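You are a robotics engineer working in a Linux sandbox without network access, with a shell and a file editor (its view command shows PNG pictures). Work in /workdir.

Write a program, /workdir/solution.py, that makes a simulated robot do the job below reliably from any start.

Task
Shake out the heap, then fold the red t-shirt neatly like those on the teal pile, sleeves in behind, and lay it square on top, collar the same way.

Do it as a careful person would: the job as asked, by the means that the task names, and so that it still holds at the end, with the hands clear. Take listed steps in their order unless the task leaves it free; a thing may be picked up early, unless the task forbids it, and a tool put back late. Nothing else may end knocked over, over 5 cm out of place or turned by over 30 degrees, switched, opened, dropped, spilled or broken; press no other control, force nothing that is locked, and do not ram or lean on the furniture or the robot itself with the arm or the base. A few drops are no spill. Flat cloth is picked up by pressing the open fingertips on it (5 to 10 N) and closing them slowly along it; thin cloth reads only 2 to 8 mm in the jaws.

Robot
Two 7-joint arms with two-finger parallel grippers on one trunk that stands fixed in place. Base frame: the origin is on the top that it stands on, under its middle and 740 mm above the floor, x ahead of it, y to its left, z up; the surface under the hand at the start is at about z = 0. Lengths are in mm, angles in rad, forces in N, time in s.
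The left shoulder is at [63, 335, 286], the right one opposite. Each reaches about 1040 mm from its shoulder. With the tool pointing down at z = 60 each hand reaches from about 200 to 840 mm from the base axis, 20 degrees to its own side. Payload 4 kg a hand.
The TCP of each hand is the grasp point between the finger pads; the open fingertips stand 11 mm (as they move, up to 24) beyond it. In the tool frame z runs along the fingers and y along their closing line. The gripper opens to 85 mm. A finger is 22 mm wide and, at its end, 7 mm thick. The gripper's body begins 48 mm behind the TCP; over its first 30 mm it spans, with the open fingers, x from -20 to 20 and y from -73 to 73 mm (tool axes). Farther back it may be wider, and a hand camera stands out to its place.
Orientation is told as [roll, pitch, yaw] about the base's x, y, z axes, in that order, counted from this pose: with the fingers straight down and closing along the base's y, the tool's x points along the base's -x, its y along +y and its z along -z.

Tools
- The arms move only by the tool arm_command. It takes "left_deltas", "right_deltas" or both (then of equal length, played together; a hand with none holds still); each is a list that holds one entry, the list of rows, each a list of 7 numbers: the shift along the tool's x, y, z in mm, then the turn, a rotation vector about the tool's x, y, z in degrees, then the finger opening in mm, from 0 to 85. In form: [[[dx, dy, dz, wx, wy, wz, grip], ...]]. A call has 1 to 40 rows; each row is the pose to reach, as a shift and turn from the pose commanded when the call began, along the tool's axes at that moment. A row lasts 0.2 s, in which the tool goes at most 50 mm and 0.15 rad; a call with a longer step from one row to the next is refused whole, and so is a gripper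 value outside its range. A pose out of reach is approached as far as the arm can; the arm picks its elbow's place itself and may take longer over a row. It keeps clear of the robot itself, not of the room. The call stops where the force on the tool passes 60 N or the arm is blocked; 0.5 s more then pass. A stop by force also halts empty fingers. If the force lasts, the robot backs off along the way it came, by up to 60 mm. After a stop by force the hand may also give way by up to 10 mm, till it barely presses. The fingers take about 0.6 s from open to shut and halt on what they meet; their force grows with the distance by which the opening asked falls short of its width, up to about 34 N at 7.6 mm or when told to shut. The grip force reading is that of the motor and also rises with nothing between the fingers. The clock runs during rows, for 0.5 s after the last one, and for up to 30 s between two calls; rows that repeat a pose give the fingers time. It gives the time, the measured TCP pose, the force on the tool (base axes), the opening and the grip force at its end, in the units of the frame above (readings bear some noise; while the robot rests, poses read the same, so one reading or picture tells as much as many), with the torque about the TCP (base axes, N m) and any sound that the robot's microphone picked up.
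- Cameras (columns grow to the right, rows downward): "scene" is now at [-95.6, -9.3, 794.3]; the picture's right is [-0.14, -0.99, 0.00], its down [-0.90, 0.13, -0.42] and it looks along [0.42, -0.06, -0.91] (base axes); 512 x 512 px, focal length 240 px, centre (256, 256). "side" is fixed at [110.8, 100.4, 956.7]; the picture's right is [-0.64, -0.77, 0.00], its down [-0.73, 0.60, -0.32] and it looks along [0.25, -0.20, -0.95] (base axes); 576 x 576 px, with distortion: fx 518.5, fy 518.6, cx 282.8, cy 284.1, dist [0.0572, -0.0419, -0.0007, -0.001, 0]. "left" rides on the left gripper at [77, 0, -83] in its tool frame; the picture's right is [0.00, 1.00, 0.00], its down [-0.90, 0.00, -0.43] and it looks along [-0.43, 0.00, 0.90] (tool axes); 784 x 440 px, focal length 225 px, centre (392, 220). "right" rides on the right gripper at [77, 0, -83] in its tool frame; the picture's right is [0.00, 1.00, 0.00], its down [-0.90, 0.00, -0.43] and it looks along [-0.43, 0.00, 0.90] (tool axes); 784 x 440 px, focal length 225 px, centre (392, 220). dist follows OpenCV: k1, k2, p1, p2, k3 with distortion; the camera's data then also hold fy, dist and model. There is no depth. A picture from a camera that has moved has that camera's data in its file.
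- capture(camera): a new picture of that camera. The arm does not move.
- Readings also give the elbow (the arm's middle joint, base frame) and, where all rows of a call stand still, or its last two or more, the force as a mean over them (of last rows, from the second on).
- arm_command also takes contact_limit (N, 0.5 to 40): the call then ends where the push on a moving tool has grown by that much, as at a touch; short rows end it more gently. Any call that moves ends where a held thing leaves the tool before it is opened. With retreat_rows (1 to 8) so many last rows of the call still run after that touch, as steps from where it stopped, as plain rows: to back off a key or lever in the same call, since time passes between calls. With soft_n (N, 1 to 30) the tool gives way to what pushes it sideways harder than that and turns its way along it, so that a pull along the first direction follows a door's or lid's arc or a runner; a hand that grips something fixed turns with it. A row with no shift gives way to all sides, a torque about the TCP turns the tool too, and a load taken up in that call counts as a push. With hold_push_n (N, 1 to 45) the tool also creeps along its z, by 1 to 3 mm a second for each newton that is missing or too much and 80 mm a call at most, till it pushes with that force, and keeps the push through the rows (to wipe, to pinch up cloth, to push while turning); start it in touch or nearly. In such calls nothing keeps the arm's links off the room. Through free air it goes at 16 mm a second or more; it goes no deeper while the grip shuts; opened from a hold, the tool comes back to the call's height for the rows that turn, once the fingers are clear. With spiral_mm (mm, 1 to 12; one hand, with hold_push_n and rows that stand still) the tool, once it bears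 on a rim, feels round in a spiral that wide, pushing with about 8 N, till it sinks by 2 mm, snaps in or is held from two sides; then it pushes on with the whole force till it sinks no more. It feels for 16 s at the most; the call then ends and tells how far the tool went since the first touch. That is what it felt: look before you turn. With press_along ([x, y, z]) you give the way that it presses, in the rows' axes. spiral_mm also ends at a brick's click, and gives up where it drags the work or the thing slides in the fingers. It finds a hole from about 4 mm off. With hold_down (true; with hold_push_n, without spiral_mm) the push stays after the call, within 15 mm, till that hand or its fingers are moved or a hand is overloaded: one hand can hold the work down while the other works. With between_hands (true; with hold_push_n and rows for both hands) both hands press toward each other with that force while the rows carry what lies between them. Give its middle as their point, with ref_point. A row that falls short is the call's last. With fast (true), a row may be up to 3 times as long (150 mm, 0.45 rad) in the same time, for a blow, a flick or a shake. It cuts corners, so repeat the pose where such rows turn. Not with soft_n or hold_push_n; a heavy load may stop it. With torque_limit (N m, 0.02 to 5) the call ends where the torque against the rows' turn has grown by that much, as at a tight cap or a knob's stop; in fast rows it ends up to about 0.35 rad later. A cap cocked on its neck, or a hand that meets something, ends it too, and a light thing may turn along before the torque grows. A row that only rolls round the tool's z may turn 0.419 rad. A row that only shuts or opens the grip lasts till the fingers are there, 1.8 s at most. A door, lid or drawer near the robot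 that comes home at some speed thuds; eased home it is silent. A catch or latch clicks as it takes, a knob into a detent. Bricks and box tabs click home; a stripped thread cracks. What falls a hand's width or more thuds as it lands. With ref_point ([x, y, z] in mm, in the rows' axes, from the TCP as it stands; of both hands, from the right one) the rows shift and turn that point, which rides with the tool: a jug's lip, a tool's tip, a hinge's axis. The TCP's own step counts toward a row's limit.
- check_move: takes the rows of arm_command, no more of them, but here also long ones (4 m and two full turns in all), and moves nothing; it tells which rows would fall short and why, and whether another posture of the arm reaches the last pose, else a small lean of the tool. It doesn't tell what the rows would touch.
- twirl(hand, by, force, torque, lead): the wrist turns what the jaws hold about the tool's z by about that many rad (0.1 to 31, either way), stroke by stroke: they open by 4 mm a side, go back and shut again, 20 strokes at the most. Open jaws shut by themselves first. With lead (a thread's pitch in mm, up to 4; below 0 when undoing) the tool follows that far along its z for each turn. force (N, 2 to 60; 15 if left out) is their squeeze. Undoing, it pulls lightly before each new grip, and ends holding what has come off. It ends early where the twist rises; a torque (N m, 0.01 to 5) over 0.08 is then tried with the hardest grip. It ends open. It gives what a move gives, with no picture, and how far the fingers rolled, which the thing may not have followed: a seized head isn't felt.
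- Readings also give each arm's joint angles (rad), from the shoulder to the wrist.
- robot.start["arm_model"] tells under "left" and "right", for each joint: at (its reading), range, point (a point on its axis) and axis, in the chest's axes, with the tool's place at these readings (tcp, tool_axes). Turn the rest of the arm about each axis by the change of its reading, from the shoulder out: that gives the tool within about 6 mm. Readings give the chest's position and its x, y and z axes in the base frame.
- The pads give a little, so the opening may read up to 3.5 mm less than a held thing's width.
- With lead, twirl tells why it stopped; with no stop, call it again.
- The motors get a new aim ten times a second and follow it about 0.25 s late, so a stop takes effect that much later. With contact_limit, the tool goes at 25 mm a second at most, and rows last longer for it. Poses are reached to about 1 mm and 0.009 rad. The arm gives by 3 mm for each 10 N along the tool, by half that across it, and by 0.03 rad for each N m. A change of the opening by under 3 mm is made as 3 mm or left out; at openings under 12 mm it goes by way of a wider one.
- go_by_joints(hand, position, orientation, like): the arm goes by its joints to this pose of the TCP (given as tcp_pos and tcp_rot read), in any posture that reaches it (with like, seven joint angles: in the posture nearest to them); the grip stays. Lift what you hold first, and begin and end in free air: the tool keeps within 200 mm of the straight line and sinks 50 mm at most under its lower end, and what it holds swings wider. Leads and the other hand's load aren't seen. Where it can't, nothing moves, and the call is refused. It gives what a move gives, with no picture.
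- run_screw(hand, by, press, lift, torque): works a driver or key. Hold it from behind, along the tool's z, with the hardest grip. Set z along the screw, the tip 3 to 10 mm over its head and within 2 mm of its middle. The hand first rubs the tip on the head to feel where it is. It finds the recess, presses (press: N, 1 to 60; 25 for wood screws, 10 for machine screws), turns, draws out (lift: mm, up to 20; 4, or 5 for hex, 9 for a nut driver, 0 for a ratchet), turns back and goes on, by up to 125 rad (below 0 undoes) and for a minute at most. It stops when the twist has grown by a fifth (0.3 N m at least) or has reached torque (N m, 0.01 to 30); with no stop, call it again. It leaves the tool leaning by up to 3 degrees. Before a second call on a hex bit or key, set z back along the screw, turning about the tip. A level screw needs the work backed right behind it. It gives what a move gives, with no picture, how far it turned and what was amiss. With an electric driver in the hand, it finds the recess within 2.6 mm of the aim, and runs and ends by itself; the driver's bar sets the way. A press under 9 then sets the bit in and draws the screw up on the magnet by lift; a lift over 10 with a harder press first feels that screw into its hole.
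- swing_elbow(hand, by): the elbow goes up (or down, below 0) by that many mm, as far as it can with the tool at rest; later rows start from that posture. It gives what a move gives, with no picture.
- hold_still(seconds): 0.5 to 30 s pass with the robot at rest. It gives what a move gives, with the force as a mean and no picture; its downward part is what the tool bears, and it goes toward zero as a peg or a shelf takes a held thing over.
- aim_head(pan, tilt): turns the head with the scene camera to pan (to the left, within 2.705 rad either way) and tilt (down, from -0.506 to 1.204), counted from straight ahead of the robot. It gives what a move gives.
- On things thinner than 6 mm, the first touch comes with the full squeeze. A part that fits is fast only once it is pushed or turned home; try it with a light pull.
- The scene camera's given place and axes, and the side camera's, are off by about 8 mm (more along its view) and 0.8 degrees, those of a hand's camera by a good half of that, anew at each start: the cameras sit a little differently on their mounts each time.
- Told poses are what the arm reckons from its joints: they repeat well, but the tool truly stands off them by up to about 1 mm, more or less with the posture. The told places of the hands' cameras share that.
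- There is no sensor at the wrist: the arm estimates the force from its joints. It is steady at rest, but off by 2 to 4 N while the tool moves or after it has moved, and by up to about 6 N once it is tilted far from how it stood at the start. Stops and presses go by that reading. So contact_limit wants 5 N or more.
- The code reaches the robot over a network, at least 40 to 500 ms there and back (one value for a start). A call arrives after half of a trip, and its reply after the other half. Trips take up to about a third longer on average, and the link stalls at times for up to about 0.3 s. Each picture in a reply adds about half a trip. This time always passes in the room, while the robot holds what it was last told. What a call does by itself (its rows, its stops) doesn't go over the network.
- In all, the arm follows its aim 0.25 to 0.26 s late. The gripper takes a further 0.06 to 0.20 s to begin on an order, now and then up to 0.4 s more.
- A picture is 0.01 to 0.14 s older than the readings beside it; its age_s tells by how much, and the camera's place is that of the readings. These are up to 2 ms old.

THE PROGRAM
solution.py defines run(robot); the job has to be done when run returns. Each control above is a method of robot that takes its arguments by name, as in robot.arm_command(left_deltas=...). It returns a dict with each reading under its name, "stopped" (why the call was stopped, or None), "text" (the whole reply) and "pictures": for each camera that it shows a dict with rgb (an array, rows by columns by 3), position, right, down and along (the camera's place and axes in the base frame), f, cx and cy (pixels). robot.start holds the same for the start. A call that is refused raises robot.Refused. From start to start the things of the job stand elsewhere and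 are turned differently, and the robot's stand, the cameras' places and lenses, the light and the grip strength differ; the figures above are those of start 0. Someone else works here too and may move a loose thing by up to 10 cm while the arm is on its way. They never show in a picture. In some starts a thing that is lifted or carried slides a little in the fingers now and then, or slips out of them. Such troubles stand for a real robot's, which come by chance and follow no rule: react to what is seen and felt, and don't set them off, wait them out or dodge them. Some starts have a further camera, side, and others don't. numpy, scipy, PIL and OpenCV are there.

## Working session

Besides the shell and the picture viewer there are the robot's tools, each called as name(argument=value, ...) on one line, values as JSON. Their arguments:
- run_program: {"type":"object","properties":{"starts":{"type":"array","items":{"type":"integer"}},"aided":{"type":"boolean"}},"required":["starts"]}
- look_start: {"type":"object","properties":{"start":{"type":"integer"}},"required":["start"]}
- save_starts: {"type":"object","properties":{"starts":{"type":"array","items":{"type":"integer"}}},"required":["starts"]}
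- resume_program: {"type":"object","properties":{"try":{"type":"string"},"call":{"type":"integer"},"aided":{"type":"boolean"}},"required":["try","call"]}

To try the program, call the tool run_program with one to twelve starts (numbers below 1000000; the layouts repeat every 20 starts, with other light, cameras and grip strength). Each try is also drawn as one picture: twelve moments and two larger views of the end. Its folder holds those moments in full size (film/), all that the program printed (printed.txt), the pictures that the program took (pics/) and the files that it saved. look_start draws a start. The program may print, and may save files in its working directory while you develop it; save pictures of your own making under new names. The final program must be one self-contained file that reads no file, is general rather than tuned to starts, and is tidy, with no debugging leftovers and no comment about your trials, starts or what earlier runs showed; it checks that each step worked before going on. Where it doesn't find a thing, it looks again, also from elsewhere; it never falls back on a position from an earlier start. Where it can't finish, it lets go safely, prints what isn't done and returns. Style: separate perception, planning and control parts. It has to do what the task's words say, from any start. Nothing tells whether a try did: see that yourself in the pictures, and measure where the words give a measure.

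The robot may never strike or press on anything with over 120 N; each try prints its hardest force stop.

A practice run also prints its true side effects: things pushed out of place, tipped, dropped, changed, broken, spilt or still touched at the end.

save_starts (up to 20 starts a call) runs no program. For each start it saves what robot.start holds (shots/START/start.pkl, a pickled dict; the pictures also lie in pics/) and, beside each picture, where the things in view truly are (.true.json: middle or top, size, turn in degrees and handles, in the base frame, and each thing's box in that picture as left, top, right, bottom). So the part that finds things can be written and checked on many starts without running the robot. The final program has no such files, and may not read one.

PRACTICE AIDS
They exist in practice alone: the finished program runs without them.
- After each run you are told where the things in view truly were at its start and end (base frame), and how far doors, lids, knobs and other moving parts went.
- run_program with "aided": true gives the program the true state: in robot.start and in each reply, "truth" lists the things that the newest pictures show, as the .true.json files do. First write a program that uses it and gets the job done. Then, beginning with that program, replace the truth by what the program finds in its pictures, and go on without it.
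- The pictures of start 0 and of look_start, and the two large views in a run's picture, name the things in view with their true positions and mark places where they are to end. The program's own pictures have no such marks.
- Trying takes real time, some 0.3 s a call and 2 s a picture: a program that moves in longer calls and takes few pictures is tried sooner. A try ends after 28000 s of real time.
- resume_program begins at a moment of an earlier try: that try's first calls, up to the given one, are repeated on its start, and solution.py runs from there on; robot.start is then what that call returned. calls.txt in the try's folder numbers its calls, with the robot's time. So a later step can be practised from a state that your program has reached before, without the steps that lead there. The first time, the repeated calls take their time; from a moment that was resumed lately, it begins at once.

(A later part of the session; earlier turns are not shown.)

```bash
cd /workdir/dev/v4; wc -l *.py; cat a_geometry.py b_perception.py
```

```text
    86 a_geometry.py
   277 b_perception.py
     6 build.py
  1220 built.py
   261 c_arms.py
   304 d_gestures.py
    83 dbg.py
     3 debug.py
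   140 e_control.py
    19 ends.py
    14 exps.py
   152 f_task.py
    71 mock.py
    16 off.py
     1 opts.py
    16 opts_cross.py
    39 opts_resume.py
    10 peek.py
     8 t8.py
    15 t_brute.py
    18 t_c.py
    23 t_crease.py
    11 t_cross.py
    13 t_d.py
    10 t_e.py
    19 t_f.py
    15 t_g.py
     9 t_lean.py
    18 t_p.py
    12 t_pile.py
    19 t_s.py
     7 t_s2.py
    16 t_s3.py
     5 t_slide.py
  2936 total
"""Shakes out a red t-shirt, folds it and lays it on the pile of teal ones.

The shirt is drawn out, shaken and spread face up. One side is folded behind while it is turned over, then the
other side, then the collar half over the hem half. The bundle is slid onto the pile by one long edge. Every step
is checked in a picture; a step that failed is repeated, and a fold that is not neat is shaken out again.

Lengths are in mm and angles in rad, in the robot's base frame.
A frame (x, y, angle) has its origin at the collar and points toward the hem; a point in it is (across, along).
A stance (x, y, z, yaw, lean x, lean y) places the fingertips; the jaws close at right angles to the yaw.
"""
import itertools
from collections import namedtuple

import cv2
import numpy as np
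from scipy.ndimage import gaussian_filter1d, map_coordinates
from scipy.spatial.transform import Rotation

PI = np.pi
SHIRT_LENGTH, SHIRT_WIDTH, SHIRT_AREA = 435., 315., 147e3
FOLDED_WIDTH, FOLDED_LENGTH, PILE_HEIGHT = 184., 218., 42.
SIDES = np.array([1., -1.])


class Trouble(Exception):
    """A step did not go as planned."""


# ======================================================================================================================
# Geometry
# ======================================================================================================================

def wrap(angle):
    return (angle + PI) % (2 * PI) - PI


def heading(angle):
    return np.stack([np.cos(angle), np.sin(angle)], -1)


def azimuth(vector):
    return np.arctan2(vector[..., 1], vector[..., 0])


def norm(vector):
    return np.linalg.norm(vector, axis=-1)


def unit(vector):
    return vector / np.maximum(norm(vector), 1e-9)[..., None]


def across(vector):
    return np.stack([-vector[..., 1], vector[..., 0]], -1)


def place(frame, points):
    frame, points = np.asarray(frame, float), np.asarray(points, float)
    along = heading(frame[..., 2])
    return frame[..., :2] + points[..., :1] * across(along) + points[..., 1:] * along


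def local(frame, points):
    offset, along = np.asarray(points, float) - frame[:2], heading(frame[2])
    return np.stack([offset @ across(along), offset @ along], -1)


def shifted(frame, point, turn=0.):
    return np.r_[place(frame, point), frame[2] + turn]


def even_steps(line, step):
    covered = np.r_[0, np.cumsum(norm(np.diff(line, axis=0)))]
    marks = np.arange(0, covered[-1], step)
    return np.stack([np.interp(marks, covered, column) for column in line.T], 1)


class Box(namedtuple('Box', 'frame size')):
    """A rectangle with its frame at its middle."""

    def distance(self, points):
        """How far the points lie outside it; negative within."""
        beyond = np.abs(local(self.frame, points)) - self.size / 2
        return norm(np.maximum(beyond, 0)) + np.minimum(beyond.max(-1), 0)


# ======================================================================================================================
# Perception
# ======================================================================================================================

CELL, FAR, LEFT = 2., 900., 760.
GRID = np.stack(np.meshgrid(np.arange(FAR, -60, -CELL), np.arange(LEFT, -LEFT, -CELL), indexing='ij'), -1)
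BEFORE_ROBOT = norm(GRID - [330, 0]) < 300
NECKLINE = np.array([(90, 26), (63, 14), (53, 0), (30, 10), (0, 14), (-30, 10), (-53, 0), (-63, 14), (-90, 26)], float)
EMBLEM_AREA = 3500.


def project(picture, points):
    offset = points - np.asarray(picture['position'])
    scale = picture['f'] / np.maximum(offset @ np.asarray(picture['along']), 1e-3)
    return np.stack([offset @ np.asarray(picture['right']) * scale + picture['cx'],
                     offset @ np.asarray(picture['down']) * scale + picture['cy']], -1)


def sample(image, points):
    return map_coordinates(image, [(FAR - points[..., 0]) / CELL, (LEFT - points[..., 1]) / CELL], order=1, mode='nearest')


def disc(radius):
    size = 2 * int(round(radius / CELL)) + 1
    return cv2.getStructuringElement(cv2.MORPH_ELLIPSE, (size, size))


class View:
    """A picture laid out on a level plane, its cells sorted by their colour against that of the table."""

    def __init__(self, picture, height, table=None):
        pixels = project(picture, np.dstack([GRID, np.full(GRID.shape[:2], height)])).astype(np.float32) - .5
        rows, columns = picture['rgb'].shape[:2]
        seen = (pixels > 1).all(-1) & (pixels < [columns - 2, rows - 2]).all(-1)
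        rgb = cv2.remap(picture['rgb'], np.clip(pixels, -9, 9999), None, cv2.INTER_CUBIC)
        rgb = cv2.GaussianBlur(rgb.astype(np.float32), (0, 0), .7) + 4
        beyond = np.zeros(seen.shape) if table is None else table.distance(GRID)
        pale = rgb[seen & (BEFORE_ROBOT if table is None else beyond < -20) & (rgb.max(-1) < 1.45 * rgb.min(-1))]
        if len(pale) < 500:
            raise Trouble('the table is not in the picture')
        red, green, blue = (rgb / np.median(pale[pale.sum(1) >= np.median(pale.sum(1))], 0)).transpose(2, 0, 1)
        near = seen & (beyond < 30)
        self.yellow = near & (green > 1.6 * blue) & (red > 1.7 * blue) & (green > .6)
        self.red = near & (red > 1.55 * green) & (red > 1.5 * blue) & (green < 1.3 * blue)
        self.teal = near & (green > 1.35 * red) & (blue > 1.35 * red)
        tint = np.maximum(np.abs(np.log(red / green)), np.abs(np.log(blue / green)))
        self.bare = seen & (tint < .1) & (green > .55)
        self.floor = seen & (tint > .16) & ~(self.red | self.yellow | self.teal)
        self.hidden = ~seen | near & (tint < .2) & (green < .25)
        self.shaded = cv2.morphologyEx(np.log(np.maximum(red, .01)), cv2.MORPH_BLACKHAT, disc(10)) > .25

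    def shirt(self):
        return find_shape(self.red | self.yellow, self)

    def pile(self):
        return find_shape(self.teal, self)


class Shape:
    """A patch of cloth as it is seen from above."""

    def __init__(self, contour, view):
        self.mask = cv2.drawContours(np.zeros(GRID.shape[:2], np.uint8), [contour], 0, 1, -1)
        self.points = GRID[self.mask > 0]
        self.area, self.centre = len(self.points) * CELL ** 2, self.points.mean(0)
        line = gaussian_filter1d(GRID[contour[:, 0, 1], contour[:, 0, 0]], 1., axis=0, mode='wrap')
        if (across(line) * np.roll(line, -1, 0)).sum() < 0:
            line = line[::-1]
        self.outline = even_steps(np.vstack([line, line[:1]]), CELL)
        self.cut_off = (view.hidden & (cv2.dilate(self.mask, disc(8)) > self.mask)).sum() > 25
        self.creases = GRID[view.shaded & (cv2.erode(self.mask, disc(5)) > 0)]
        emblem = GRID[view.yellow & (self.mask > 0)]
        self.emblem_share = len(emblem) * CELL ** 2 / EMBLEM_AREA
        self.emblem = emblem.mean(0) if self.emblem_share > .05 else None

    def ends(self):
        rim = self.outline[::3]
        return rim[list(np.unravel_index(norm(rim[:, None] - rim).argmax(), (len(rim),) * 2))]

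    def offset(self, points):
        """How far the points lie from the line between its ends."""
        first, last = self.ends()
        return np.abs((points - first) @ across(unit(last - first)))

    def step_inside(self, tip, inset):
        """A point just inside the outline, and the direction from the outline to it."""
        inward = unit(self.points[norm(self.points - tip) < 40].mean(0) - tip)
        return tip + inward * inset, azimuth(inward)

    def corners(self):
        """The outline's corners, sharp and outlying ones first."""
        kernel = disc(40).astype(np.float32)
        share = sample(cv2.filter2D(self.mask.astype(np.float32), -1, kernel / kernel.sum()), self.outline)
        reach = norm(self.outline - self.centre)
        found = []
        for tip in self.outline[np.argsort(2 * share - reach / reach.max())]:
            if all(norm(tip - other) > 50 for other in found):
                found.append(tip)
        return np.array(found[:7])

    def squared(self, angle):
        """The direction of its straight edges that lies nearest to an angle."""
        edges = azimuth(np.roll(self.outline, 15, 0) - self.outline)
        angle += np.angle(np.exp(4j * (edges - angle)).sum()) / 4
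        for spread in (.3, .2, .2):
            offsets = wrap(4 * (edges - angle)) / 4
            angle += np.average(offsets, weights=(np.abs(offsets) < spread) + 1e-9)
        return angle

    def match(self, line):
        """Lays a line, given in a frame, on the stretch of outline that fits it best: (misfit, frame)."""
        model = even_steps(gaussian_filter1d(even_steps(line, CELL), 1.5, axis=0, mode='nearest'), CELL) @ [1j, 1]
        outline = self.outline @ [1, 1j]
        stretches = outline[(np.arange(len(outline))[:, None] + np.arange(len(model))) % len(outline)]
        middles, centred = stretches.mean(1), model - model.mean()
        turns = np.exp(1j * np.angle(stretches @ np.conj(centred)))
        misfits = np.sqrt((np.abs(stretches - middles[:, None] - turns[:, None] * centred) ** 2).mean(1))
        best = misfits.argmin()
        origin = middles[best] - turns[best] * model.mean()
        return misfits[best], np.array([origin.real, origin.imag, np.angle(turns[best])])

    def collar(self, tolerance=3.6):
        """The frame of the neckline, if the outline shows one."""
        fits = []
        for wider in np.arange(-8., 10., 2.):
            line = NECKLINE + np.clip(NECKLINE / 53, -1, 1) * [wider, 0]
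            misfit, frame = self.match(line)
            fits.append((misfit + .04 * abs(wider), frame))
        misfit, frame = min(fits, key=lambda fit: fit[0])
        return frame if misfit < tolerance else None

    def hem(self, tolerance=9.):
        """A frame at the middle of the hem that points toward the collar, if the outline shows the hem and its corners."""
        fits = [self.match(np.array([(half, 130), (half, 0), (-half, 0), (-half, 130)])) for half in np.arange(135., 170., 3.)]
        misfit, frame = min(fits, key=lambda fit: fit[0])
        return frame if misfit < tolerance else None


def find_shape(mask, view):
    mask = cv2.morphologyEx(cv2.morphologyEx(mask.astype(np.uint8), cv2.MORPH_CLOSE, disc(2)), cv2.MORPH_OPEN, disc(2))
    contour = max(cv2.findContours(mask, cv2.RETR_EXTERNAL, cv2.CHAIN_APPROX_NONE)[0], key=cv2.contourArea, default=None)
    return Shape(contour, view) if contour is not None and cv2.contourArea(contour) * CELL ** 2 > 6000 else None


class Sheet:
    """An outline with a frame, for measuring its edges."""

    def __init__(self, outline, frame):
        self.frame, self.angle, self.rim = np.array(frame, float), frame[2], local(frame, outline)
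        self.length = np.median([self.bottom(a) for a in (-50, -25, 0, 25, 50)])
        self.centre = place(frame, (0, self.length / 2))

    def crossings(self, axis, level):
        off = np.abs(self.rim[:, axis] - level)
        return self.rim[off < off.min() + 2, 1 - axis]

    def top(self, a):
        return self.crossings(0, a).min()

    def bottom(self, a):
        return self.crossings(0, a).max()

    def edge(self, side, first, last):
        """How far one side's edge lies from the middle line, between two levels; levels below 0 count from the bottom."""
        levels = np.linspace(first % self.length, last % self.length, 21)
        return np.array([(side * self.crossings(1, level)).max() for level in levels])

    def side(self, side, first, last):
        return np.median(self.edge(side, first, last))

    def width(self, first, last):
        return self.side(1, first, last) + self.side(-1, first, last)

    def middle(self, first, last):
        return (self.side(1, first, last) - self.side(-1, first, last)) / 2

    def wider_side(self):
        return np.sign(self.rim[:, 0].max() + self.rim[:, 0].min())

    def overhang(self):
        """The most by which anything sticks out beyond its straight sides and its bottom."""
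        sides = [(side * self.rim[:, 0]).max() - self.side(side, 40, -20) for side in SIDES]
        return max(*sides, self.rim[:, 1].max() - self.length)

    def box(self):
        return Box(np.r_[self.centre, self.angle], np.array([self.width(40, -20), self.length]))


def oblong(shape, angle):
    """A shape with straight edges, its frame at the middle of the end from which the angle points away."""
    frame = np.r_[shape.centre, shape.squared(angle)]
    frame = shifted(frame, (0, local(frame, shape.outline)[:, 1].min() - 1))
    return Sheet(shape.outline, shifted(frame, (Sheet(shape.outline, frame).middle(-130, -20), 0)))


def find_table(scene, *close_views):
    """The rectangle that holds the most table top and the least floor; close views count for more."""
    weights = sum((1 if view is scene else 2) * (view.bare - 2. * view.floor)[::3, ::3] for view in (scene, *close_views))
    points, weights = GRID[::3, ::3][weights != 0], np.clip(weights[weights != 0], -2, 1)
    edges, best = np.arange(-1200., 1201., 6.), (-np.inf, None)
    for angle in np.radians(np.arange(0, 90)):
        frame = np.array([300., 0, angle])
        spots, limits = local(frame, points), np.array([(-200., 200.)] * 2)
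        for axis in (0, 1, 0, 1):
            low, high = limits[1 - axis]
            within = (spots[:, 1 - axis] > low) & (spots[:, 1 - axis] < high)
            total = np.r_[0, np.cumsum(np.histogram(spots[within, axis], edges, weights=weights[within])[0] - .5)]
            first, last = total[:200].argmin(), 200 + total[200:].argmax()
            limits[axis] = edges[[first, last]]
        if total[last] - total[first] > best[0]:
            best = total[last] - total[first], Box(shifted(frame, limits.mean(1)), np.ptp(limits, axis=1))
    return best[1]


def as_pile(shape):
    """The box of the top shirt on the pile, pointing away from its collar."""
    collar = shape.collar(4.5)
    if collar is None:
        return None
    box = oblong(shape, collar[2]).box()
    return box if np.abs(box.size - [FOLDED_WIDTH, FOLDED_LENGTH]).max() < 30 else None


def as_flat(shape, angle=None):
    """The shirt spread out face up, if that is how it lies."""
    collar = shape.collar()
    if collar is None or shape.emblem_share < .5 or shape.area < .82 * SHIRT_AREA:
        return None
    sheet = Sheet(shape.outline, collar)
    for _ in range(3):
        sheet = Sheet(shape.outline, sheet.frame + [0, 0, sheet.middle(-80, -25) / (sheet.length - 50)])
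    aside, along = local(sheet.frame, shape.emblem)
    checks = (abs(sheet.length - SHIRT_LENGTH) < 32, abs(sheet.width(-80, -25) - SHIRT_WIDTH) < 18, sheet.length - along > 254,
              max(abs(sheet.bottom(a) - sheet.length) for a in (-125, -100, 100, 125)) < 20,
              abs(shape.squared(sheet.angle) - sheet.angle) < .08, abs(aside) < 16, along > 135)
    return sheet if all(checks) else None


def as_half(shape, angle):
    """The shirt face down with one side folded in, if that is how it lies."""
    sheet = oblong(shape, angle)
    checks = (shape.emblem is None, abs(sheet.length - SHIRT_LENGTH) < 32,
              abs(sheet.width(-130, -20) - (SHIRT_WIDTH + FOLDED_WIDTH) / 2) < 20,
              np.ptp(sheet.edge(-sheet.wider_side(), 55, -35)) < 15)
    return sheet if all(checks) else None


def as_strip(shape, angle):
    """The shirt face down with both sides folded in, if that is how it lies."""
    sheet = oblong(shape, angle)
    widths = np.array([sheet.width(*levels) for levels in ((45, 120), (150, -130), (-100, -20))])
    checks = (shape.emblem is None, abs(sheet.length - SHIRT_LENGTH) < 32, sheet.overhang() < 14,
              np.abs(widths - FOLDED_WIDTH).max() < 22)
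    return sheet if all(checks) else None


def as_bundle(shape, angle):
    """The neatly folded shirt with its collar on top, if that is how it lies."""
    sheet = oblong(shape, angle)
    if shape.emblem_share < .45:
        return None
    aside, along = local(sheet.frame, shape.emblem)
    collar_creases = (local(sheet.frame, shape.creases)[:, 1] < 80).sum() * CELL ** 2
    checks = (abs(aside) < 24, along > sheet.length / 2, collar_creases < 540, sheet.overhang() < 13,
              abs(sheet.width(40, -20) - FOLDED_WIDTH) < 20, -12 < sheet.length - FOLDED_LENGTH < 24)
    return sheet if all(checks) else None


def misalignment(bundle, pile, view):
    """The most by which an edge of the bundle stands off the same edge of the pile, as seen before and as seen now."""
    box, corners = bundle.box(), np.array(list(itertools.product((-.5, .5), repeat=2)))
    offsets = local(pile.frame, place(box.frame, corners * box.size)) - corners * (pile.size + 6)
    teal = GRID[cv2.morphologyEx(view.teal.astype(np.uint8), cv2.MORPH_OPEN, disc(4)) > 0]
    showing = np.sort(box.distance(teal[pile.distance(teal) < 60]))[:-10]
    return max(np.abs(offsets).max(), showing.max(initial=0))
```

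```bash
cd /workdir/dev/v4; cat c_arms.py d_gestures.py
```

```text
# ======================================================================================================================
# Planning: the arms
# ======================================================================================================================

HANDS = ('left', 'right')
SHOULDER = {'left': np.array([62., 332., 286.]), 'right': np.array([62., -332., 286.])}
UPPER_ARM, FOREARM, HAND_LENGTH, TIP, HOVER = 421., 314., 309.5, 24., 120.
CAMERA = np.array([77., 0, -83.])
PARK = {'left': np.array([470., 470., 210., .3, 0, 0]), 'right': np.array([470., -470., 210., -.3, 0, 0])}
HAND_BALLS = np.array([(0, 0, -250, 45), (0, 0, -190, 45), (0, 0, -130, 42), (0, 0, -10, 20), (0, 35, -75, 30),
                       (0, -35, -75, 30), (77, 0, -90, 25), (55, 0, -175, 40)], float)
HAND_CORNERS = np.array([(x, side * y, z) for x in (-20, 20) for side in SIDES for y, z in ((25, 24), (45, -10), (73, -48))])
RADII = np.r_[[50.] * 9, [45.] * 5, HAND_BALLS[:, 3]]
SWIVELS = np.array([-1.3, -.9, -.6, -.3, 0, .3, .6, 1])
LEANS = np.array(list(itertools.product((-.6, -.45, -.3, -.2, -.1, 0, .1, .2, .3, .45, .6, .8, 1), (-.35, -.2, -.1, 0, .1, .2, .35))))
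LEAN_CHANGE = 12 * ((LEANS[:, None] - LEANS) ** 2).sum(-1)

Motion = namedtuple('Motion', 'paths postures marks cost')


def stance(point, z, yaw, lean=(0, 0)):
    return np.array([point[0], point[1], z, yaw, lean[0], lean[1]], float)


def tool_pose(stances):
    flat = np.asarray(stances, float).reshape(-1, 6)
    zero = np.zeros(len(flat))
    turn = Rotation.from_rotvec(np.c_[flat[:, 5], -flat[:, 4], zero]) * Rotation.from_rotvec(np.c_[zero, zero, flat[:, 3]])
    axes = (turn.as_matrix() * [1, -1, -1]).reshape(np.shape(stances)[:-1] + (3, 3))
    return np.asarray(stances)[..., :3] - TIP * axes[..., 2], axes


def outward(hand, stances):
    return azimuth(stances[..., :2] - SHOULDER[hand][:2])


def cover(hand, elbow, wrist, tcp, axes):
    """Spheres that cover an arm, and their distance from the robot's post and from the arm's own base."""
    shoulder, elbow, wrist = SHOULDER[hand], elbow[..., None, :], wrist[..., None, :]
    balls = np.concatenate([shoulder * [[1, 1, .3], [1, 1, .65]] + 0 * elbow,
                            shoulder + (elbow - shoulder) * np.linspace(0, 1, 7)[:, None],
                            elbow + (wrist - elbow) * np.linspace(.2, 1, 5)[:, None],
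                            tcp[..., None, :] + HAND_BALLS[:, :3] @ np.swapaxes(axes, -1, -2)], -2).astype(np.float32)
    post = (norm(balls[..., :2] - [15, 0]) - RADII - 45).min(-1)
    return balls, np.minimum(post, gap(balls[..., -6:, :], balls[..., :4, :], RADII[-6:], RADII[:4]))


def arm_balls(hand, stances):
    """The spheres of an arm with its elbow straight up, and its margin to its limits in mm."""
    tcp, axes = tool_pose(stances)
    shoulder = SHOULDER[hand]
    wrist = tcp - HAND_LENGTH * axes[..., 2]
    offset = wrist - shoulder
    span = norm(offset)
    held = np.clip(span, 120, UPPER_ARM + FOREARM - 1)
    rise = (np.arctan2(offset[..., 2], norm(offset[..., :2]))
            + np.arccos((UPPER_ARM ** 2 + held ** 2 - FOREARM ** 2) / (2 * UPPER_ARM * held)))[..., None]
    elbow = shoulder + UPPER_ARM * np.concatenate([unit(offset[..., :2]) * np.cos(rise), np.sin(rise)], -1)
    bend = np.arccos(np.clip((unit(wrist - elbow) * axes[..., 2]).sum(-1), -1, 1))
    ahead = (offset[..., :2] * unit(tcp[..., :2] - shoulder[:2])).sum(-1)
    roll = np.abs(stances[..., 3] - outward(hand, wrist))
    balls, room = cover(hand, elbow, wrist, tcp, axes)
    floor = (balls[..., -4:, 2] - RADII[-4:]).min(-1) - np.minimum(stances[..., 2], PILE_HEIGHT) + 10
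    return balls, np.minimum.reduce([span - 245, 732 - span, (2.03 - bend) * 250, ahead - 100, room, floor, (3. - roll) * 100])


def gap(first, second, first_radii=RADII, second_radii=RADII):
    squares = (first ** 2).sum(-1)[..., :, None] + (second ** 2).sum(-1)[..., None, :] - 2 * first @ np.swapaxes(second, -1, -2)
    return (np.sqrt(np.abs(squares)) - (first_radii[:, None] + second_radii).astype(np.float32)).min((-1, -2))


class Chain:
    """One arm's seven joints; its methods take stacks of postures."""

    def __init__(self, hand, start):
        model, chest = start['arm_model'][hand], np.array(start['chest position'])
        self.hand, self.zero, self.limits = hand, np.array(model['at']), np.array(model['range']).T
        self.points, self.spins = np.array(model['point']) + chest, unit(np.array(model['axis']))
        self.tcp, self.axes = model['tcp'] + chest, np.transpose(model['tool_axes'])

    def forward(self, angles):
        shape = angles.shape[:-1]
        joints = Rotation.from_rotvec((self.spins * (angles - self.zero)[..., None]).reshape(-1, 3)).as_matrix()
        turn, shift, places, ways = np.broadcast_to(np.eye(3), shape + (3, 3)), 0, [], []
        for point, spin, joint in zip(self.points, self.spins, np.moveaxis(joints.reshape(shape + (7, 3, 3)), -3, 0)):
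            places.append(turn @ point + shift)
            ways.append(turn @ spin)
            turn = turn @ joint
            shift = places[-1] - turn @ point
        return turn @ self.tcp + shift, turn @ self.axes, np.stack(places, -2), np.stack(ways, -2)

    def step(self, angles, tcp, axes, free=1.):
        """The least joint motion toward a tool pose, which is how the arm itself follows its rows."""
        reached, turned, places, ways = self.forward(angles)
        error = np.c_[(tcp - reached) / 500, Rotation.from_matrix(axes @ np.swapaxes(turned, 1, 2)).as_rotvec()]
        columns = np.concatenate([np.cross(ways, reached[:, None] - places) / 500, ways], 2) * np.reshape(free, (-1, 1))
        change = (columns @ np.linalg.solve(np.swapaxes(columns, 1, 2) @ columns + 1e-5 * np.eye(6), error[..., None]))[..., 0]
        return angles + change * np.minimum(1, .35 / (np.abs(change).max(1, keepdims=True) + 1e-9))

    def postures(self, goal, swivels=SWIVELS):
        """Elbow-up postures that reach a stance, one for each angle of the third joint."""
        tcp, axes = tool_pose(goal)
        angles = np.tile([outward(self.hand, goal) * self.spins[0, 2], .6, 0, 1.4, 0, 1.1, 0], (len(swivels), 1))
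        home = self.forward(angles[0])[1]
        roll = goal[3] - outward(self.hand, goal) - wrap(azimuth(home[:, 0]) - outward(self.hand, goal))
        angles[:, 6] = roll * self.spins[6] @ self.axes[:, 2] * -1
        for share in np.clip(np.arange(-5, 13) / 8, 0, 1):
            angles[:, 2] = share * np.asarray(swivels)
            angles = self.step(angles, tcp, axes, np.arange(7) != 2)
        return angles

    def track(self, angles, path):
        trace = []
        for tcp, axes in zip(*tool_pose(path)):
            angles = self.step(self.step(angles, tcp, axes), tcp, axes)
            trace.append(angles)
        return np.stack(trace, 1)

    def body(self, angles):
        tcp, axes, places, _ = self.forward(angles)
        balls, room = cover(self.hand, places[..., 3, :], places[..., 5, :], tcp, axes)
        slack = np.minimum(angles - self.limits[0], self.limits[1] - angles).min(-1)
        return balls, np.minimum(room, 250 * slack), tcp


class LeanChoice:
    """The ways in which one hand may lean off a path, with the cheapest smooth choice among them."""

    def __init__(self, hand, path, firmness, pinching):
        radial = heading(outward(hand, path))[:, None]
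        self.options = np.repeat(path[:, None], len(LEANS), 1)
        self.options[..., 4:] += radial * LEANS[:, :1] + across(radial) * LEANS[:, 1:]
        self.balls, self.margins = arm_balls(hand, self.options)
        self.effort = firmness[:, None] * (LEANS ** 2).sum(1)
        if pinching:
            sideways = np.abs((self.options[0, :, 4:] - path[0, 4:]) @ across(heading(path[0, 3])))
            self.effort[0] += 400 * sideways ** 2
            self.margins[0] = np.minimum(self.margins[0], 200 * np.minimum(.36 - sideways, .7 - norm(self.options[0, :, 4:])))

    def choose(self, obstacle=None):
        margins = self.margins if obstacle is None else np.minimum(self.margins, gap(self.balls, obstacle[:, None]))
        costs = self.effort + (np.maximum(40 - margins, 0) / 12) ** 2 + np.maximum(12 - margins, 0)
        total, steps = costs[0], []
        for cost in costs[1:]:
            through = total + LEAN_CHANGE
            steps.append(through.argmin(1))
            total = through.min(1) + cost
        picks = [total.argmin()]
        for step in steps[::-1]:
            picks.append(step[picks[-1]])
        chosen = (np.arange(len(costs)), picks[::-1])
        self.path, self.body = self.options[chosen], self.balls[chosen]
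        self.cost, self.margin = total.min(), margins[chosen].min()
        return self


def lean_to_reach(hand, stances):
    return LeanChoice(hand, stances, np.ones(len(stances)), False).choose().path


def densify(paths, step=45., with_marks=False):
    counts = 1
    for path in paths.values():
        change = np.diff(path, axis=0)
        length = np.maximum(norm(np.diff(tool_pose(path)[0], axis=0)), norm(change[:, :3]))
        counts = np.maximum(counts, np.ceil(np.maximum(length, norm(change[:, 3:]) * 335) / step).astype(int))
    times = np.concatenate([[0]] + [leg + np.arange(1, n + 1) / n for leg, n in enumerate(counts)])
    rows = {hand: np.stack([np.interp(times, np.arange(len(path)), column) for column in path.T], 1)
            for hand, path in paths.items()}
    return (rows, np.r_[0, np.cumsum(counts)]) if with_marks else rows


def choose_postures(chains, paths, approach_room):
    """The first postures that leave the arms most room along their paths, and that room in mm."""
    paths = densify({hand: paths.get(hand, PARK[hand] + 0 * next(iter(paths.values()))) for hand in HANDS}, 60)
    firsts, bodies, margins = [], [], []
    for hand, path in paths.items():
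        trace = chains[hand].track(chains[hand].postures(path[0], SWIVELS if np.ptp(path, axis=0).any() else [0.]), path)
        balls, room, tcp = chains[hand].body(trace)
        firsts.append(trace[:, 0])
        bodies.append(balls)
        margins.append(np.where(norm(tcp - tool_pose(path)[0]) < 3, room, -50).min(1))
    between = gap(bodies[0][:, None], bodies[1])
    between = np.minimum(between.min(-1), between[..., 0] - approach_room)
    room = np.minimum(np.minimum(margins[0][:, None], margins[1]), between)
    score = np.minimum(room, 45) + .2 * np.minimum(between, 70) - 2 * (firsts[0][:, 2:3] ** 2 + firsts[1][:, 2] ** 2)
    pair = np.unravel_index(score.argmax(), score.shape)
    return {hand: first[pick] for hand, first, pick in zip(HANDS, firsts, pair)}, room[pair]


def assign_hands(chains, tracks, approach_room):
    """Gives each track a hand, a way round, a lean and an elbow; the paths begin and end at hovering height."""
    rows, marks = densify(dict(enumerate(np.array(tracks, float))), 100, True)
    firmness = np.where(rows[0][:, 2] < 90, 8., 3.)
    choices = {}
    for hand, (index, path) in itertools.product(HANDS, rows.items()):
        roll = path[:, 3] - outward(hand, path)
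        middle = np.floor((roll.max() + roll.min()) / 2 / PI)
        choices[hand, index] = [LeanChoice(hand, path - [0, 0, 0, PI * flips, 0, 0], firmness, True).choose()
                                for flips in (middle, middle + 1) if np.abs(roll - PI * flips).max() < 3.1]
    teams = [(sum(arm.cost for arm in team), order, team)
             for order in itertools.permutations(HANDS, len(rows))
             for team in itertools.product(*(choices[hand, index] for index, hand in enumerate(order)))]
    best = Motion(None, None, None, np.inf)
    for bound, order, team in sorted(teams, key=lambda item: item[0]):
        if bound >= best.cost:
            break
        for arm in team:
            arm.choose()
        if len(team) == 2 and gap(team[0].body, team[1].body).min() < 40:
            for turn in (0, 1, 0, 1):
                team[turn].choose(team[1 - turn].body)
        cost = sum(arm.cost + .05 * np.abs(arm.path[:, 3] - outward(hand, arm.path)).max() for hand, arm in zip(order, team))
        if cost < min(best.cost, 400):
            paths = {hand: np.vstack([hover(arm.path[0]), arm.path, hover(arm.path[-1])]) for hand, arm in zip(order, team)}
            postures, margin = choose_postures(chains, paths, approach_room)
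            cost += (max(30 - margin, 0) / 4) ** 2
            if margin > -5 and cost < best.cost:
                best = Motion(paths, postures, marks + 1, cost)
    return best


def hover(spot):
    return np.r_[spot[:2], max(spot[2] + 60, HOVER), spot[3:]]


def plan_travel(chains, now, goals):
    """The order in which the arms go from their postures to the goals, by way of their parking places if need be."""
    left, right = (('left', 'goal'),), (('right', 'goal'),)
    park_left, park_right = (('left', 'park'),), (('right', 'park'),)
    places = {hand: {'goal': goals[hand], 'park': (PARK[hand], chains[hand].postures(PARK[hand], [0.])[0])} for hand in HANDS}
    options = []
    for stages in (left + right, right + left, park_right + left + right, park_left + right + left,
                   park_left + park_right + left + right, park_right + park_left + right + left):
        at, moves, margin = dict(now), [], 30.
        for hand, name in stages:
            goal, angles = places[hand][name]
            if np.abs(angles - at[hand]).max() > .05:
                other = HANDS[hand == 'left']
                gaps = gap(chains[hand].body(np.linspace(at[hand], angles, 16))[0], chains[other].body(at[other])[0])
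                if gaps.min() < min(gaps[0], gaps[-1]) - 3:
                    margin = min(margin, gaps.min())
                moves.append((hand, goal, angles))
                at[hand] = angles
        options.append((margin - 3 * len(moves), moves))
    return [moves for _, moves in sorted(options, key=lambda option: -option[0])]


def viewpoint(centre, height):
    """The hand and the stance that best put a hand's camera at a height above a point."""
    options = {}
    for hand in HANDS:
        yaw = outward(hand, centre)
        goal = stance(centre, 0, yaw, .2 * heading(yaw))
        tcp, axes = tool_pose(goal)
        goal[:3] += np.r_[centre, height] - tcp - axes @ CAMERA
        options[hand] = LeanChoice(hand, goal[None], np.full(1, 5.), False).choose()
    hand = min(HANDS, key=lambda name: options[name].cost + norm(centre - SHOULDER[name][:2]) / 1e3)
    return hand, options[hand].path[0]


# ======================================================================================================================
# Planning: the gestures
# ======================================================================================================================

SPOTS = np.array(list(itertools.product(np.arange(200., 660., 20.), np.arange(-400., 420., 20.), np.radians(np.arange(0, 360, 15)))))
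ROBOT_FEET, WORKPLACE = np.array([(35., 0.), (60., 330.), (60., -330.)]), np.array([420., 0.])
SLIDE_PROFILE = np.array([(0, 56), (25, 70), (70, 102), (130, 127), (190, 112), (250, 85), (330, 70)], float)
< truncated lines 269-326 >
... model_sheet(frame, corners):
    return Sheet(place(frame, even_steps(np.vstack([corners, corners[:1]]), CELL)), frame)


class Planner:
    """Chooses where to pinch the shirt and where to lay it. After a miss it pinches farther in and leaves more room."""

    def __init__(self, chains, table, pile):
        self.chains, self.table, self.pile = chains, table, pile
        self.misses = 0

    def room(self, points):
        feet = norm(points[..., None, :] - ROBOT_FEET).min(-1) - 70
        return np.minimum.reduce([-self.table.distance(points), self.pile.distance(points), feet])

    def crowding(self, points, margin=25.):
        return ((np.maximum(margin - self.room(points), 0) / 4) ** 2).mean(-1)

    def brushing(self, tracks):
        """A cost for the cloth that hangs between carrying hands sweeping over the pile."""
        below = np.linspace(tracks[0, 2:6, :2], tracks[-1, 2:6, :2], 3)
        return ((np.maximum(50 - self.pile.distance(below), 0) / 25) ** 2).sum()

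    def clearance(self, paths):
        """How near the hands come to the pile."""
        tcp, axes = tool_pose(np.vstack(list(densify(paths).values())))
        corners = tcp[:, None] + HAND_CORNERS @ np.swapaxes(axes, 1, 2)
        return np.maximum(self.pile.distance(corners[..., :2]), corners[..., 2] - PILE_HEIGHT).min()

    def ground(self, points):
        return np.where(self.pile.distance(points) < 0, PILE_HEIGHT, 0.)

    def spots(self, footprint, grips, goals, later_pairs, count):
        """The best frames for laying cloth with a footprint, unlike one another, each with a rough cost."""
        frames = SPOTS[self.room(SPOTS[:, :2]) > 40]
        middle = (footprint.min(0) + footprint.max(0)) / 2
        frames[:, :2] = place(frames, -middle)
        rim = even_steps(np.vstack([footprint, footprint[:1]]), 50)
        costs = self.crowding(place(frames[:, None], np.vstack([rim, (rim[::3] + middle) / 2])))
        costs += pair_strain(place(frames[:, None], goals), *grips)
        costs += sum(pair_strain(place(frames[:, None], pair)) for pair in later_pairs)
        costs += ((np.maximum(90 - self.pile.distance(place(frames[:, None], goals)), 0) / 12) ** 2).sum(1)
        centres, found = place(frames, middle), []
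        costs += (norm(centres - WORKPLACE) / 110) ** 2
        for _ in range(count):
            best = costs.argmin()
            found.append((costs[best], frames[best]))
            costs[(norm(centres - centres[best]) < 110) & (np.abs(wrap(frames[:, 2] - frames[best, 2])) < .5)] = np.inf
        return found

    def plan(self, gesture):
        tracks = gesture.tracks.copy()
        grips = tracks[:, 0, :2]
        if (self.table.distance(grips) > 0).any() or (np.abs(self.pile.distance(grips)) < 28).any():
            return Plan(gesture, None, np.inf)
        tracks[:, 0, 2] = self.ground(grips)
        withdrawn = tracks[:, -1:].copy()
        withdrawn[..., :3] -= (3 if gesture.sweep else 40) * tool_pose(withdrawn)[1][..., 2]
        withdrawn[..., :2] += gesture.sweep * unit(withdrawn[..., :2] - grips[:, None])
        motion = assign_hands(self.chains, np.concatenate([tracks, withdrawn], 1), 20 + 15 * self.misses)
        if motion.paths and gesture.name != 'stack' and not self.ground(grips).any():
            clearance = self.clearance(motion.paths)
            motion = motion._replace(cost=motion.cost + (max(25 - clearance, 0) / 3) ** 2 if clearance > 4 else np.inf)
        brink = ((np.maximum(40 + self.table.distance(grips), 0) / 4) ** 2).sum()
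        return Plan(gesture, motion, motion.cost + gesture.cost + brink)

    def cheapest(self, gestures, sequel=lambda gesture: ()):
        """The plan for the gesture that costs least together with the steps that are to follow it, or None."""
        best, least = None, np.inf
        for gesture in sorted(gestures, key=lambda option: option.cost):
            if gesture.cost + 3 >= least:
                break
            plan = self.plan(gesture)
            total = plan.cost
            for options in sequel(gesture):
                if total < least:
                    later = self.cheapest(options)
                    total += min(later.cost, 500) if later else 500
            if total < least:
                best, least = plan, total
        return best

    def drawings(self, grip, yaw):
        """Lifting the shirt by one point, shaking it and laying it down at its full length."""
        line = np.array([(0, -250), (0, 250)], float)
        for cost, frame in self.spots(rectangle(60, -260, 270), (), line, (), 6):
            top = place(frame, (0, -200))
            track = [stance(grip, 0, yaw), stance(grip + (top - grip) * .25, 200, yaw)]
            track += [stance(place(frame, (0, along)), z, yaw) for along, z in ((-200, 510), (-160, 450), (30, 190), (200, 45), (260, 14))]
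            yield Gesture('draw', np.array([track]), frame[:2], frame[2], shake_at=2, cost=cost)

    def layings(self, name, grips, angle, yaws, hang, faces=(1,), spread=185., lead=.6):
        """Lifting the shirt by two points, shaking it and laying it down, with the other face up where a face is -1."""
        half = norm(grips[0] - grips[1]) / 2 + 2
        footprint = np.array([(max(half + 20, spread), -30), (spread, hang), (-spread, hang), (-max(half + 20, spread), -30)])
        later = np.array([[(130, hang - 30), (-130, hang - 30)], [(0, 20), (0, hang - 20)]])
        for face in faces:
            goals = np.array([(face * half, 0), (-face * half, 0)])
            for cost, frame in self.spots(footprint, (grips,), goals, later, 8 // len(faces)):
                turn = wrap(frame[2] + PI * (face < 0) - angle)
                tracks = carry(grips, place(frame, goals), turn, heading(frame[2]), hang, yaws, heading(angle) * lead, 10, .5)
                yield Gesture(name, tracks, place(frame, (0, hang / 2)), frame[2], shake_at=4, cost=cost + self.brushing(tracks))

    def by_ends(self, shape, inset):
        grips, yaws = map(np.array, zip(*(shape.step_inside(tip, inset) for tip in shape.ends())))
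        return self.layings('stretch', grips, azimuth(grips[0] - grips[1]) - PI / 2, yaws, 290, (1, -1), 120, 0)

    def by_corners(self, shape, inset):
        """By the corner that lies farthest from the line between its ends, and by the end that is its neighbour."""
        ends, corners = shape.ends(), shape.corners()
        apex = corners[(shape.offset(corners) * (self.pile.distance(corners) > 30)).argmax()]
        grips = np.array([shape.step_inside(tip, inset)[0] for tip in (apex, ends[np.abs(norm(ends - apex) - 330).argmin()])])
        if across(grips[1] - grips[0]) @ (shape.centre - grips[0]) < 0:
            grips = grips[::-1]
        angle = azimuth(across(grips[1] - grips[0]))
        return self.layings('corners', grips, angle, [angle + PI / 2] * 2, 440)

    def by_shoulders(self, shape, collar, inset):
        sheet = Sheet(shape.outline, collar)
        grips = np.array([(a, sheet.top(a) + inset - 2) for a in SIDES * 128])
        if grips[:, 1].max() > 110 or min(sheet.rim[:, 0].max(), -sheet.rim[:, 0].min()) < 140:
            return []
        return self.layings('spread', place(collar, grips), collar[2], collar[2] - SIDES * .35, 440 - grips[:, 1].mean())

    def by_hem(self, shape, hem, inset):
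        sheet = Sheet(shape.outline, hem)
        grips = place(hem, [(a, sheet.top(a) + inset - 2) for a in (side * (sheet.side(side, 20, 70) - 24) for side in SIDES)])
        name, face = ('turn', -1) if shape.emblem is None else ('hem', 1)
        return self.layings(name, grips, hem[2], [hem[2] + PI / 2] * 2, 425, (face,))

    def opening_moves(self, shape, history, inset):
        """The kinds of gesture that may open the shirt further, the most promising first."""
        names = [None, None] + [gesture.name for gesture in history]
        share, collar, hem = shape.area / SHIRT_AREA, shape.collar(), shape.hem()
        if names[-1] == 'draw' and norm(np.subtract(*shape.ends())) > 340:
            yield self.by_ends(shape, inset)
        if share > .45 and 'draw' in names[-7:]:
            if hem is not None and (names[-1] == 'spread' or (share > .8 and shape.emblem is None)):
                yield self.by_hem(shape, hem, inset)
            if collar is not None and names[-2:] != ['spread'] * 2:
                yield self.by_shoulders(shape, collar, inset)
            if hem is not None and names[-1] not in ('hem', 'turn'):
                yield self.by_hem(shape, hem, inset)
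            if names[-3:].count('corners') < 2:
                yield self.by_corners(shape, inset)
        tips = shape.corners()
        if names[-1] == 'draw':
            tips = tips[np.argsort(-norm(tips - history[-1].tracks[0, -1, :2]))]
        elif names[-1] and share <= .45:
            if names[-1] == 'stretch' and shape.offset(tips).max() > 110:
                yield self.by_corners(shape, inset)
            tips = tips[np.argsort(-shape.offset(tips))]
        elif collar is not None:
            yield self.drawings(place(collar, (0, 14 + inset)), collar[2] + PI / 2)
        for tip in (*tips, shape.points[np.abs(self.pile.distance(shape.points)).argmax()]):
            yield self.drawings(*shape.step_inside(tip, inset + 4))

    def open_further(self, shape, history):
        fallback = None
        for gestures in self.opening_moves(shape, history, 16 + 6 * self.misses):
            plan = self.cheapest(gestures)
            if plan and plan.motion.cost < (25 if plan.gesture.name == 'draw' else 150):
                return plan
            fallback = min(filter(None, (fallback, plan)), key=lambda option: option.cost, default=None)
        return fallback

    def fold_first_side(self, sheet):
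        """Lifts the shirt along one side's fold and lays it down on its face, so that this side falls on its back."""
        half, length, gestures, sequels = FOLDED_WIDTH / 2, sheet.length, [], {}
        for side in SIDES:
            a = side * (half + FOLD_LOSS)
            points = np.array([(a, sheet.top(a) + 22), (a, sheet.bottom(a) - 20)])
            grips, goals = place(sheet.frame, points), points * [-1, 1] + [(0, -2), (0, 2)]
            footprint = np.array([(-half, 0), (-half, length), (158, length), (158, 195), (205, 190), (240, 110), (140, 35)]) * [side, 1]
            later = np.array([[(225, 125), (143, length - 20)], [(70, 35), (-70, 35)], [(70, length - 25), (-70, length - 25)]]) * [side, 1]
            for cost, frame in self.spots(footprint, (grips,), goals, later, 10):
                tracks = carry(grips, place(frame, goals), wrap(frame[2] - sheet.angle), side * across(heading(frame[2])), 345,
                               [sheet.angle] * 2, -side * across(heading(sheet.angle)) * .1, 30, .6)
                cost += self.brushing(tracks)
                gestures.append(Gesture('first side', tracks, place(frame, (side * 60, length / 2)), frame[2], cost=cost))
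                sequels[id(gestures[-1])] = (frame, footprint)
        return self.cheapest(gestures, lambda gesture: self.later_steps(*sequels[id(gesture)]))

    def later_steps(self, frame, footprint):
        strip = model_sheet(frame, rectangle(FOLDED_WIDTH / 2, 0, SHIRT_LENGTH - 10))
        yield self.slides(model_sheet(shifted(frame, (0, SHIRT_LENGTH), PI), rectangle(FOLDED_WIDTH / 2, 0, FOLDED_LENGTH)))
        yield self.second_side_folds(model_sheet(frame, footprint))
        yield self.cross_folds(strip)

    def second_side_folds(self, sheet):
        """Turns the sleeve and the hem's corner of the other side over onto the back."""
        side, angle = sheet.wider_side(), sheet.angle
        sleeve = sheet.rim[(sheet.rim[:, 1] > 60) & (sheet.rim[:, 1] < 215)] * [side, 1]
        upper = sleeve[(sleeve @ [1, -.3]).argmax()]
        cuff = sleeve[sleeve[:, 0] > upper[0] - 65]
        along = unit(cuff[(cuff @ [1, 1.2]).argmax()] - upper + [0, 1])
        corner = sheet.side(side, -70, -20) - 14
        grips = np.array([upper + along * 24 + across(along) * 10, (corner, sheet.bottom(side * (corner - 11)) - 18)])
        folds = FOLDED_WIDTH + FOLD_LOSS - np.array([sheet.side(-side, 100, 160), sheet.side(-side, -80, -25)])
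        goals = np.c_[2 * folds - grips[:, 0] + [22, 8], grips[:, 1]]
        tracks = turn_over(place(sheet.frame, grips * [side, 1]), place(sheet.frame, goals * [side, 1]),
                           [angle + side * .5, angle], [20, 12], .75, .6)
        return [Gesture('second side', tracks, sheet.centre, angle, opening=28.)]

    def cross_folds(self, sheet):
        """Turns the collar half over onto the hem half."""
        offsets = SIDES * (sheet.width(45, 80) / 2 - 21)
        grips = np.array([(a, sheet.top(a) + 19 + 4 * self.misses) for a in offsets + sheet.middle(45, 80)])
        goals = np.c_[grips[:, 0] - sheet.middle(45, 110) + sheet.middle(-90, -25), 2 * FOLDED_LENGTH - 7 - grips[:, 1]]
        tracks = turn_over(place(sheet.frame, grips), place(sheet.frame, goals), [sheet.angle + PI / 2] * 2, [28, 28], .8, .5)
        tracks[:, 0, 4:] = .1 * heading(sheet.angle)
        return [Gesture('cross fold', tracks, place(sheet.frame, (0, sheet.length * .76)), sheet.angle + PI, 40., 8., step=32., sweep=50.)]

    def slides(self, sheet):
        """Draws the bundle by one long edge over the table and up onto the pile. The pinch near the collar lies far
        enough down to take the hem underneath with it."""
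        levels = np.clip(2 * sheet.length - 370, 64, 92), sheet.length - 28
        for side, run_up in itertools.product(SIDES, (190, 260, 330)):
            points = np.array([(side * (sheet.edge(side, level - 12, level + 12).max() - 19), level) for level in levels])
            middle = points.mean(0)
            start = shifted(sheet.frame, middle, side * PI / 2)
            frames, cost = slide_route(start, shifted(self.pile.frame, middle - [side * 7, sheet.length / 2], side * PI / 2), run_up)
            remaining = np.r_[0, np.cumsum(norm(np.diff(frames[::-1, :2], axis=0)))][::-1]
            heights = np.r_[0, 42, np.interp(remaining[1:], *SLIDE_PROFILE.T)]
            tracks = np.array([[stance(place(frame, grip), z, frame[2] - side * PI / 2, heading(frame[2]) * (-.1 if z > 50 else -.22))
                                for frame, z in zip([start, *frames], heights)]
                               for grip in local(start, place(sheet.frame, points))])
            cost += self.crowding(place(frames[1:5, None], rectangle(sheet.length / 2, -150, -20)).reshape(-1, 2), 5)
            yield Gesture('stack', tracks, self.pile.frame[:2], self.pile.frame[2], 56., 16., step=20., cost=cost)

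    def fold_second_side(self, sheet):
        return self.cheapest(self.second_side_folds(sheet))

    def fold_across(self, sheet):
        return self.cheapest(self.cross_folds(sheet))

    def stack(self, sheet):
        return self.cheapest(self.slides(sheet))
```

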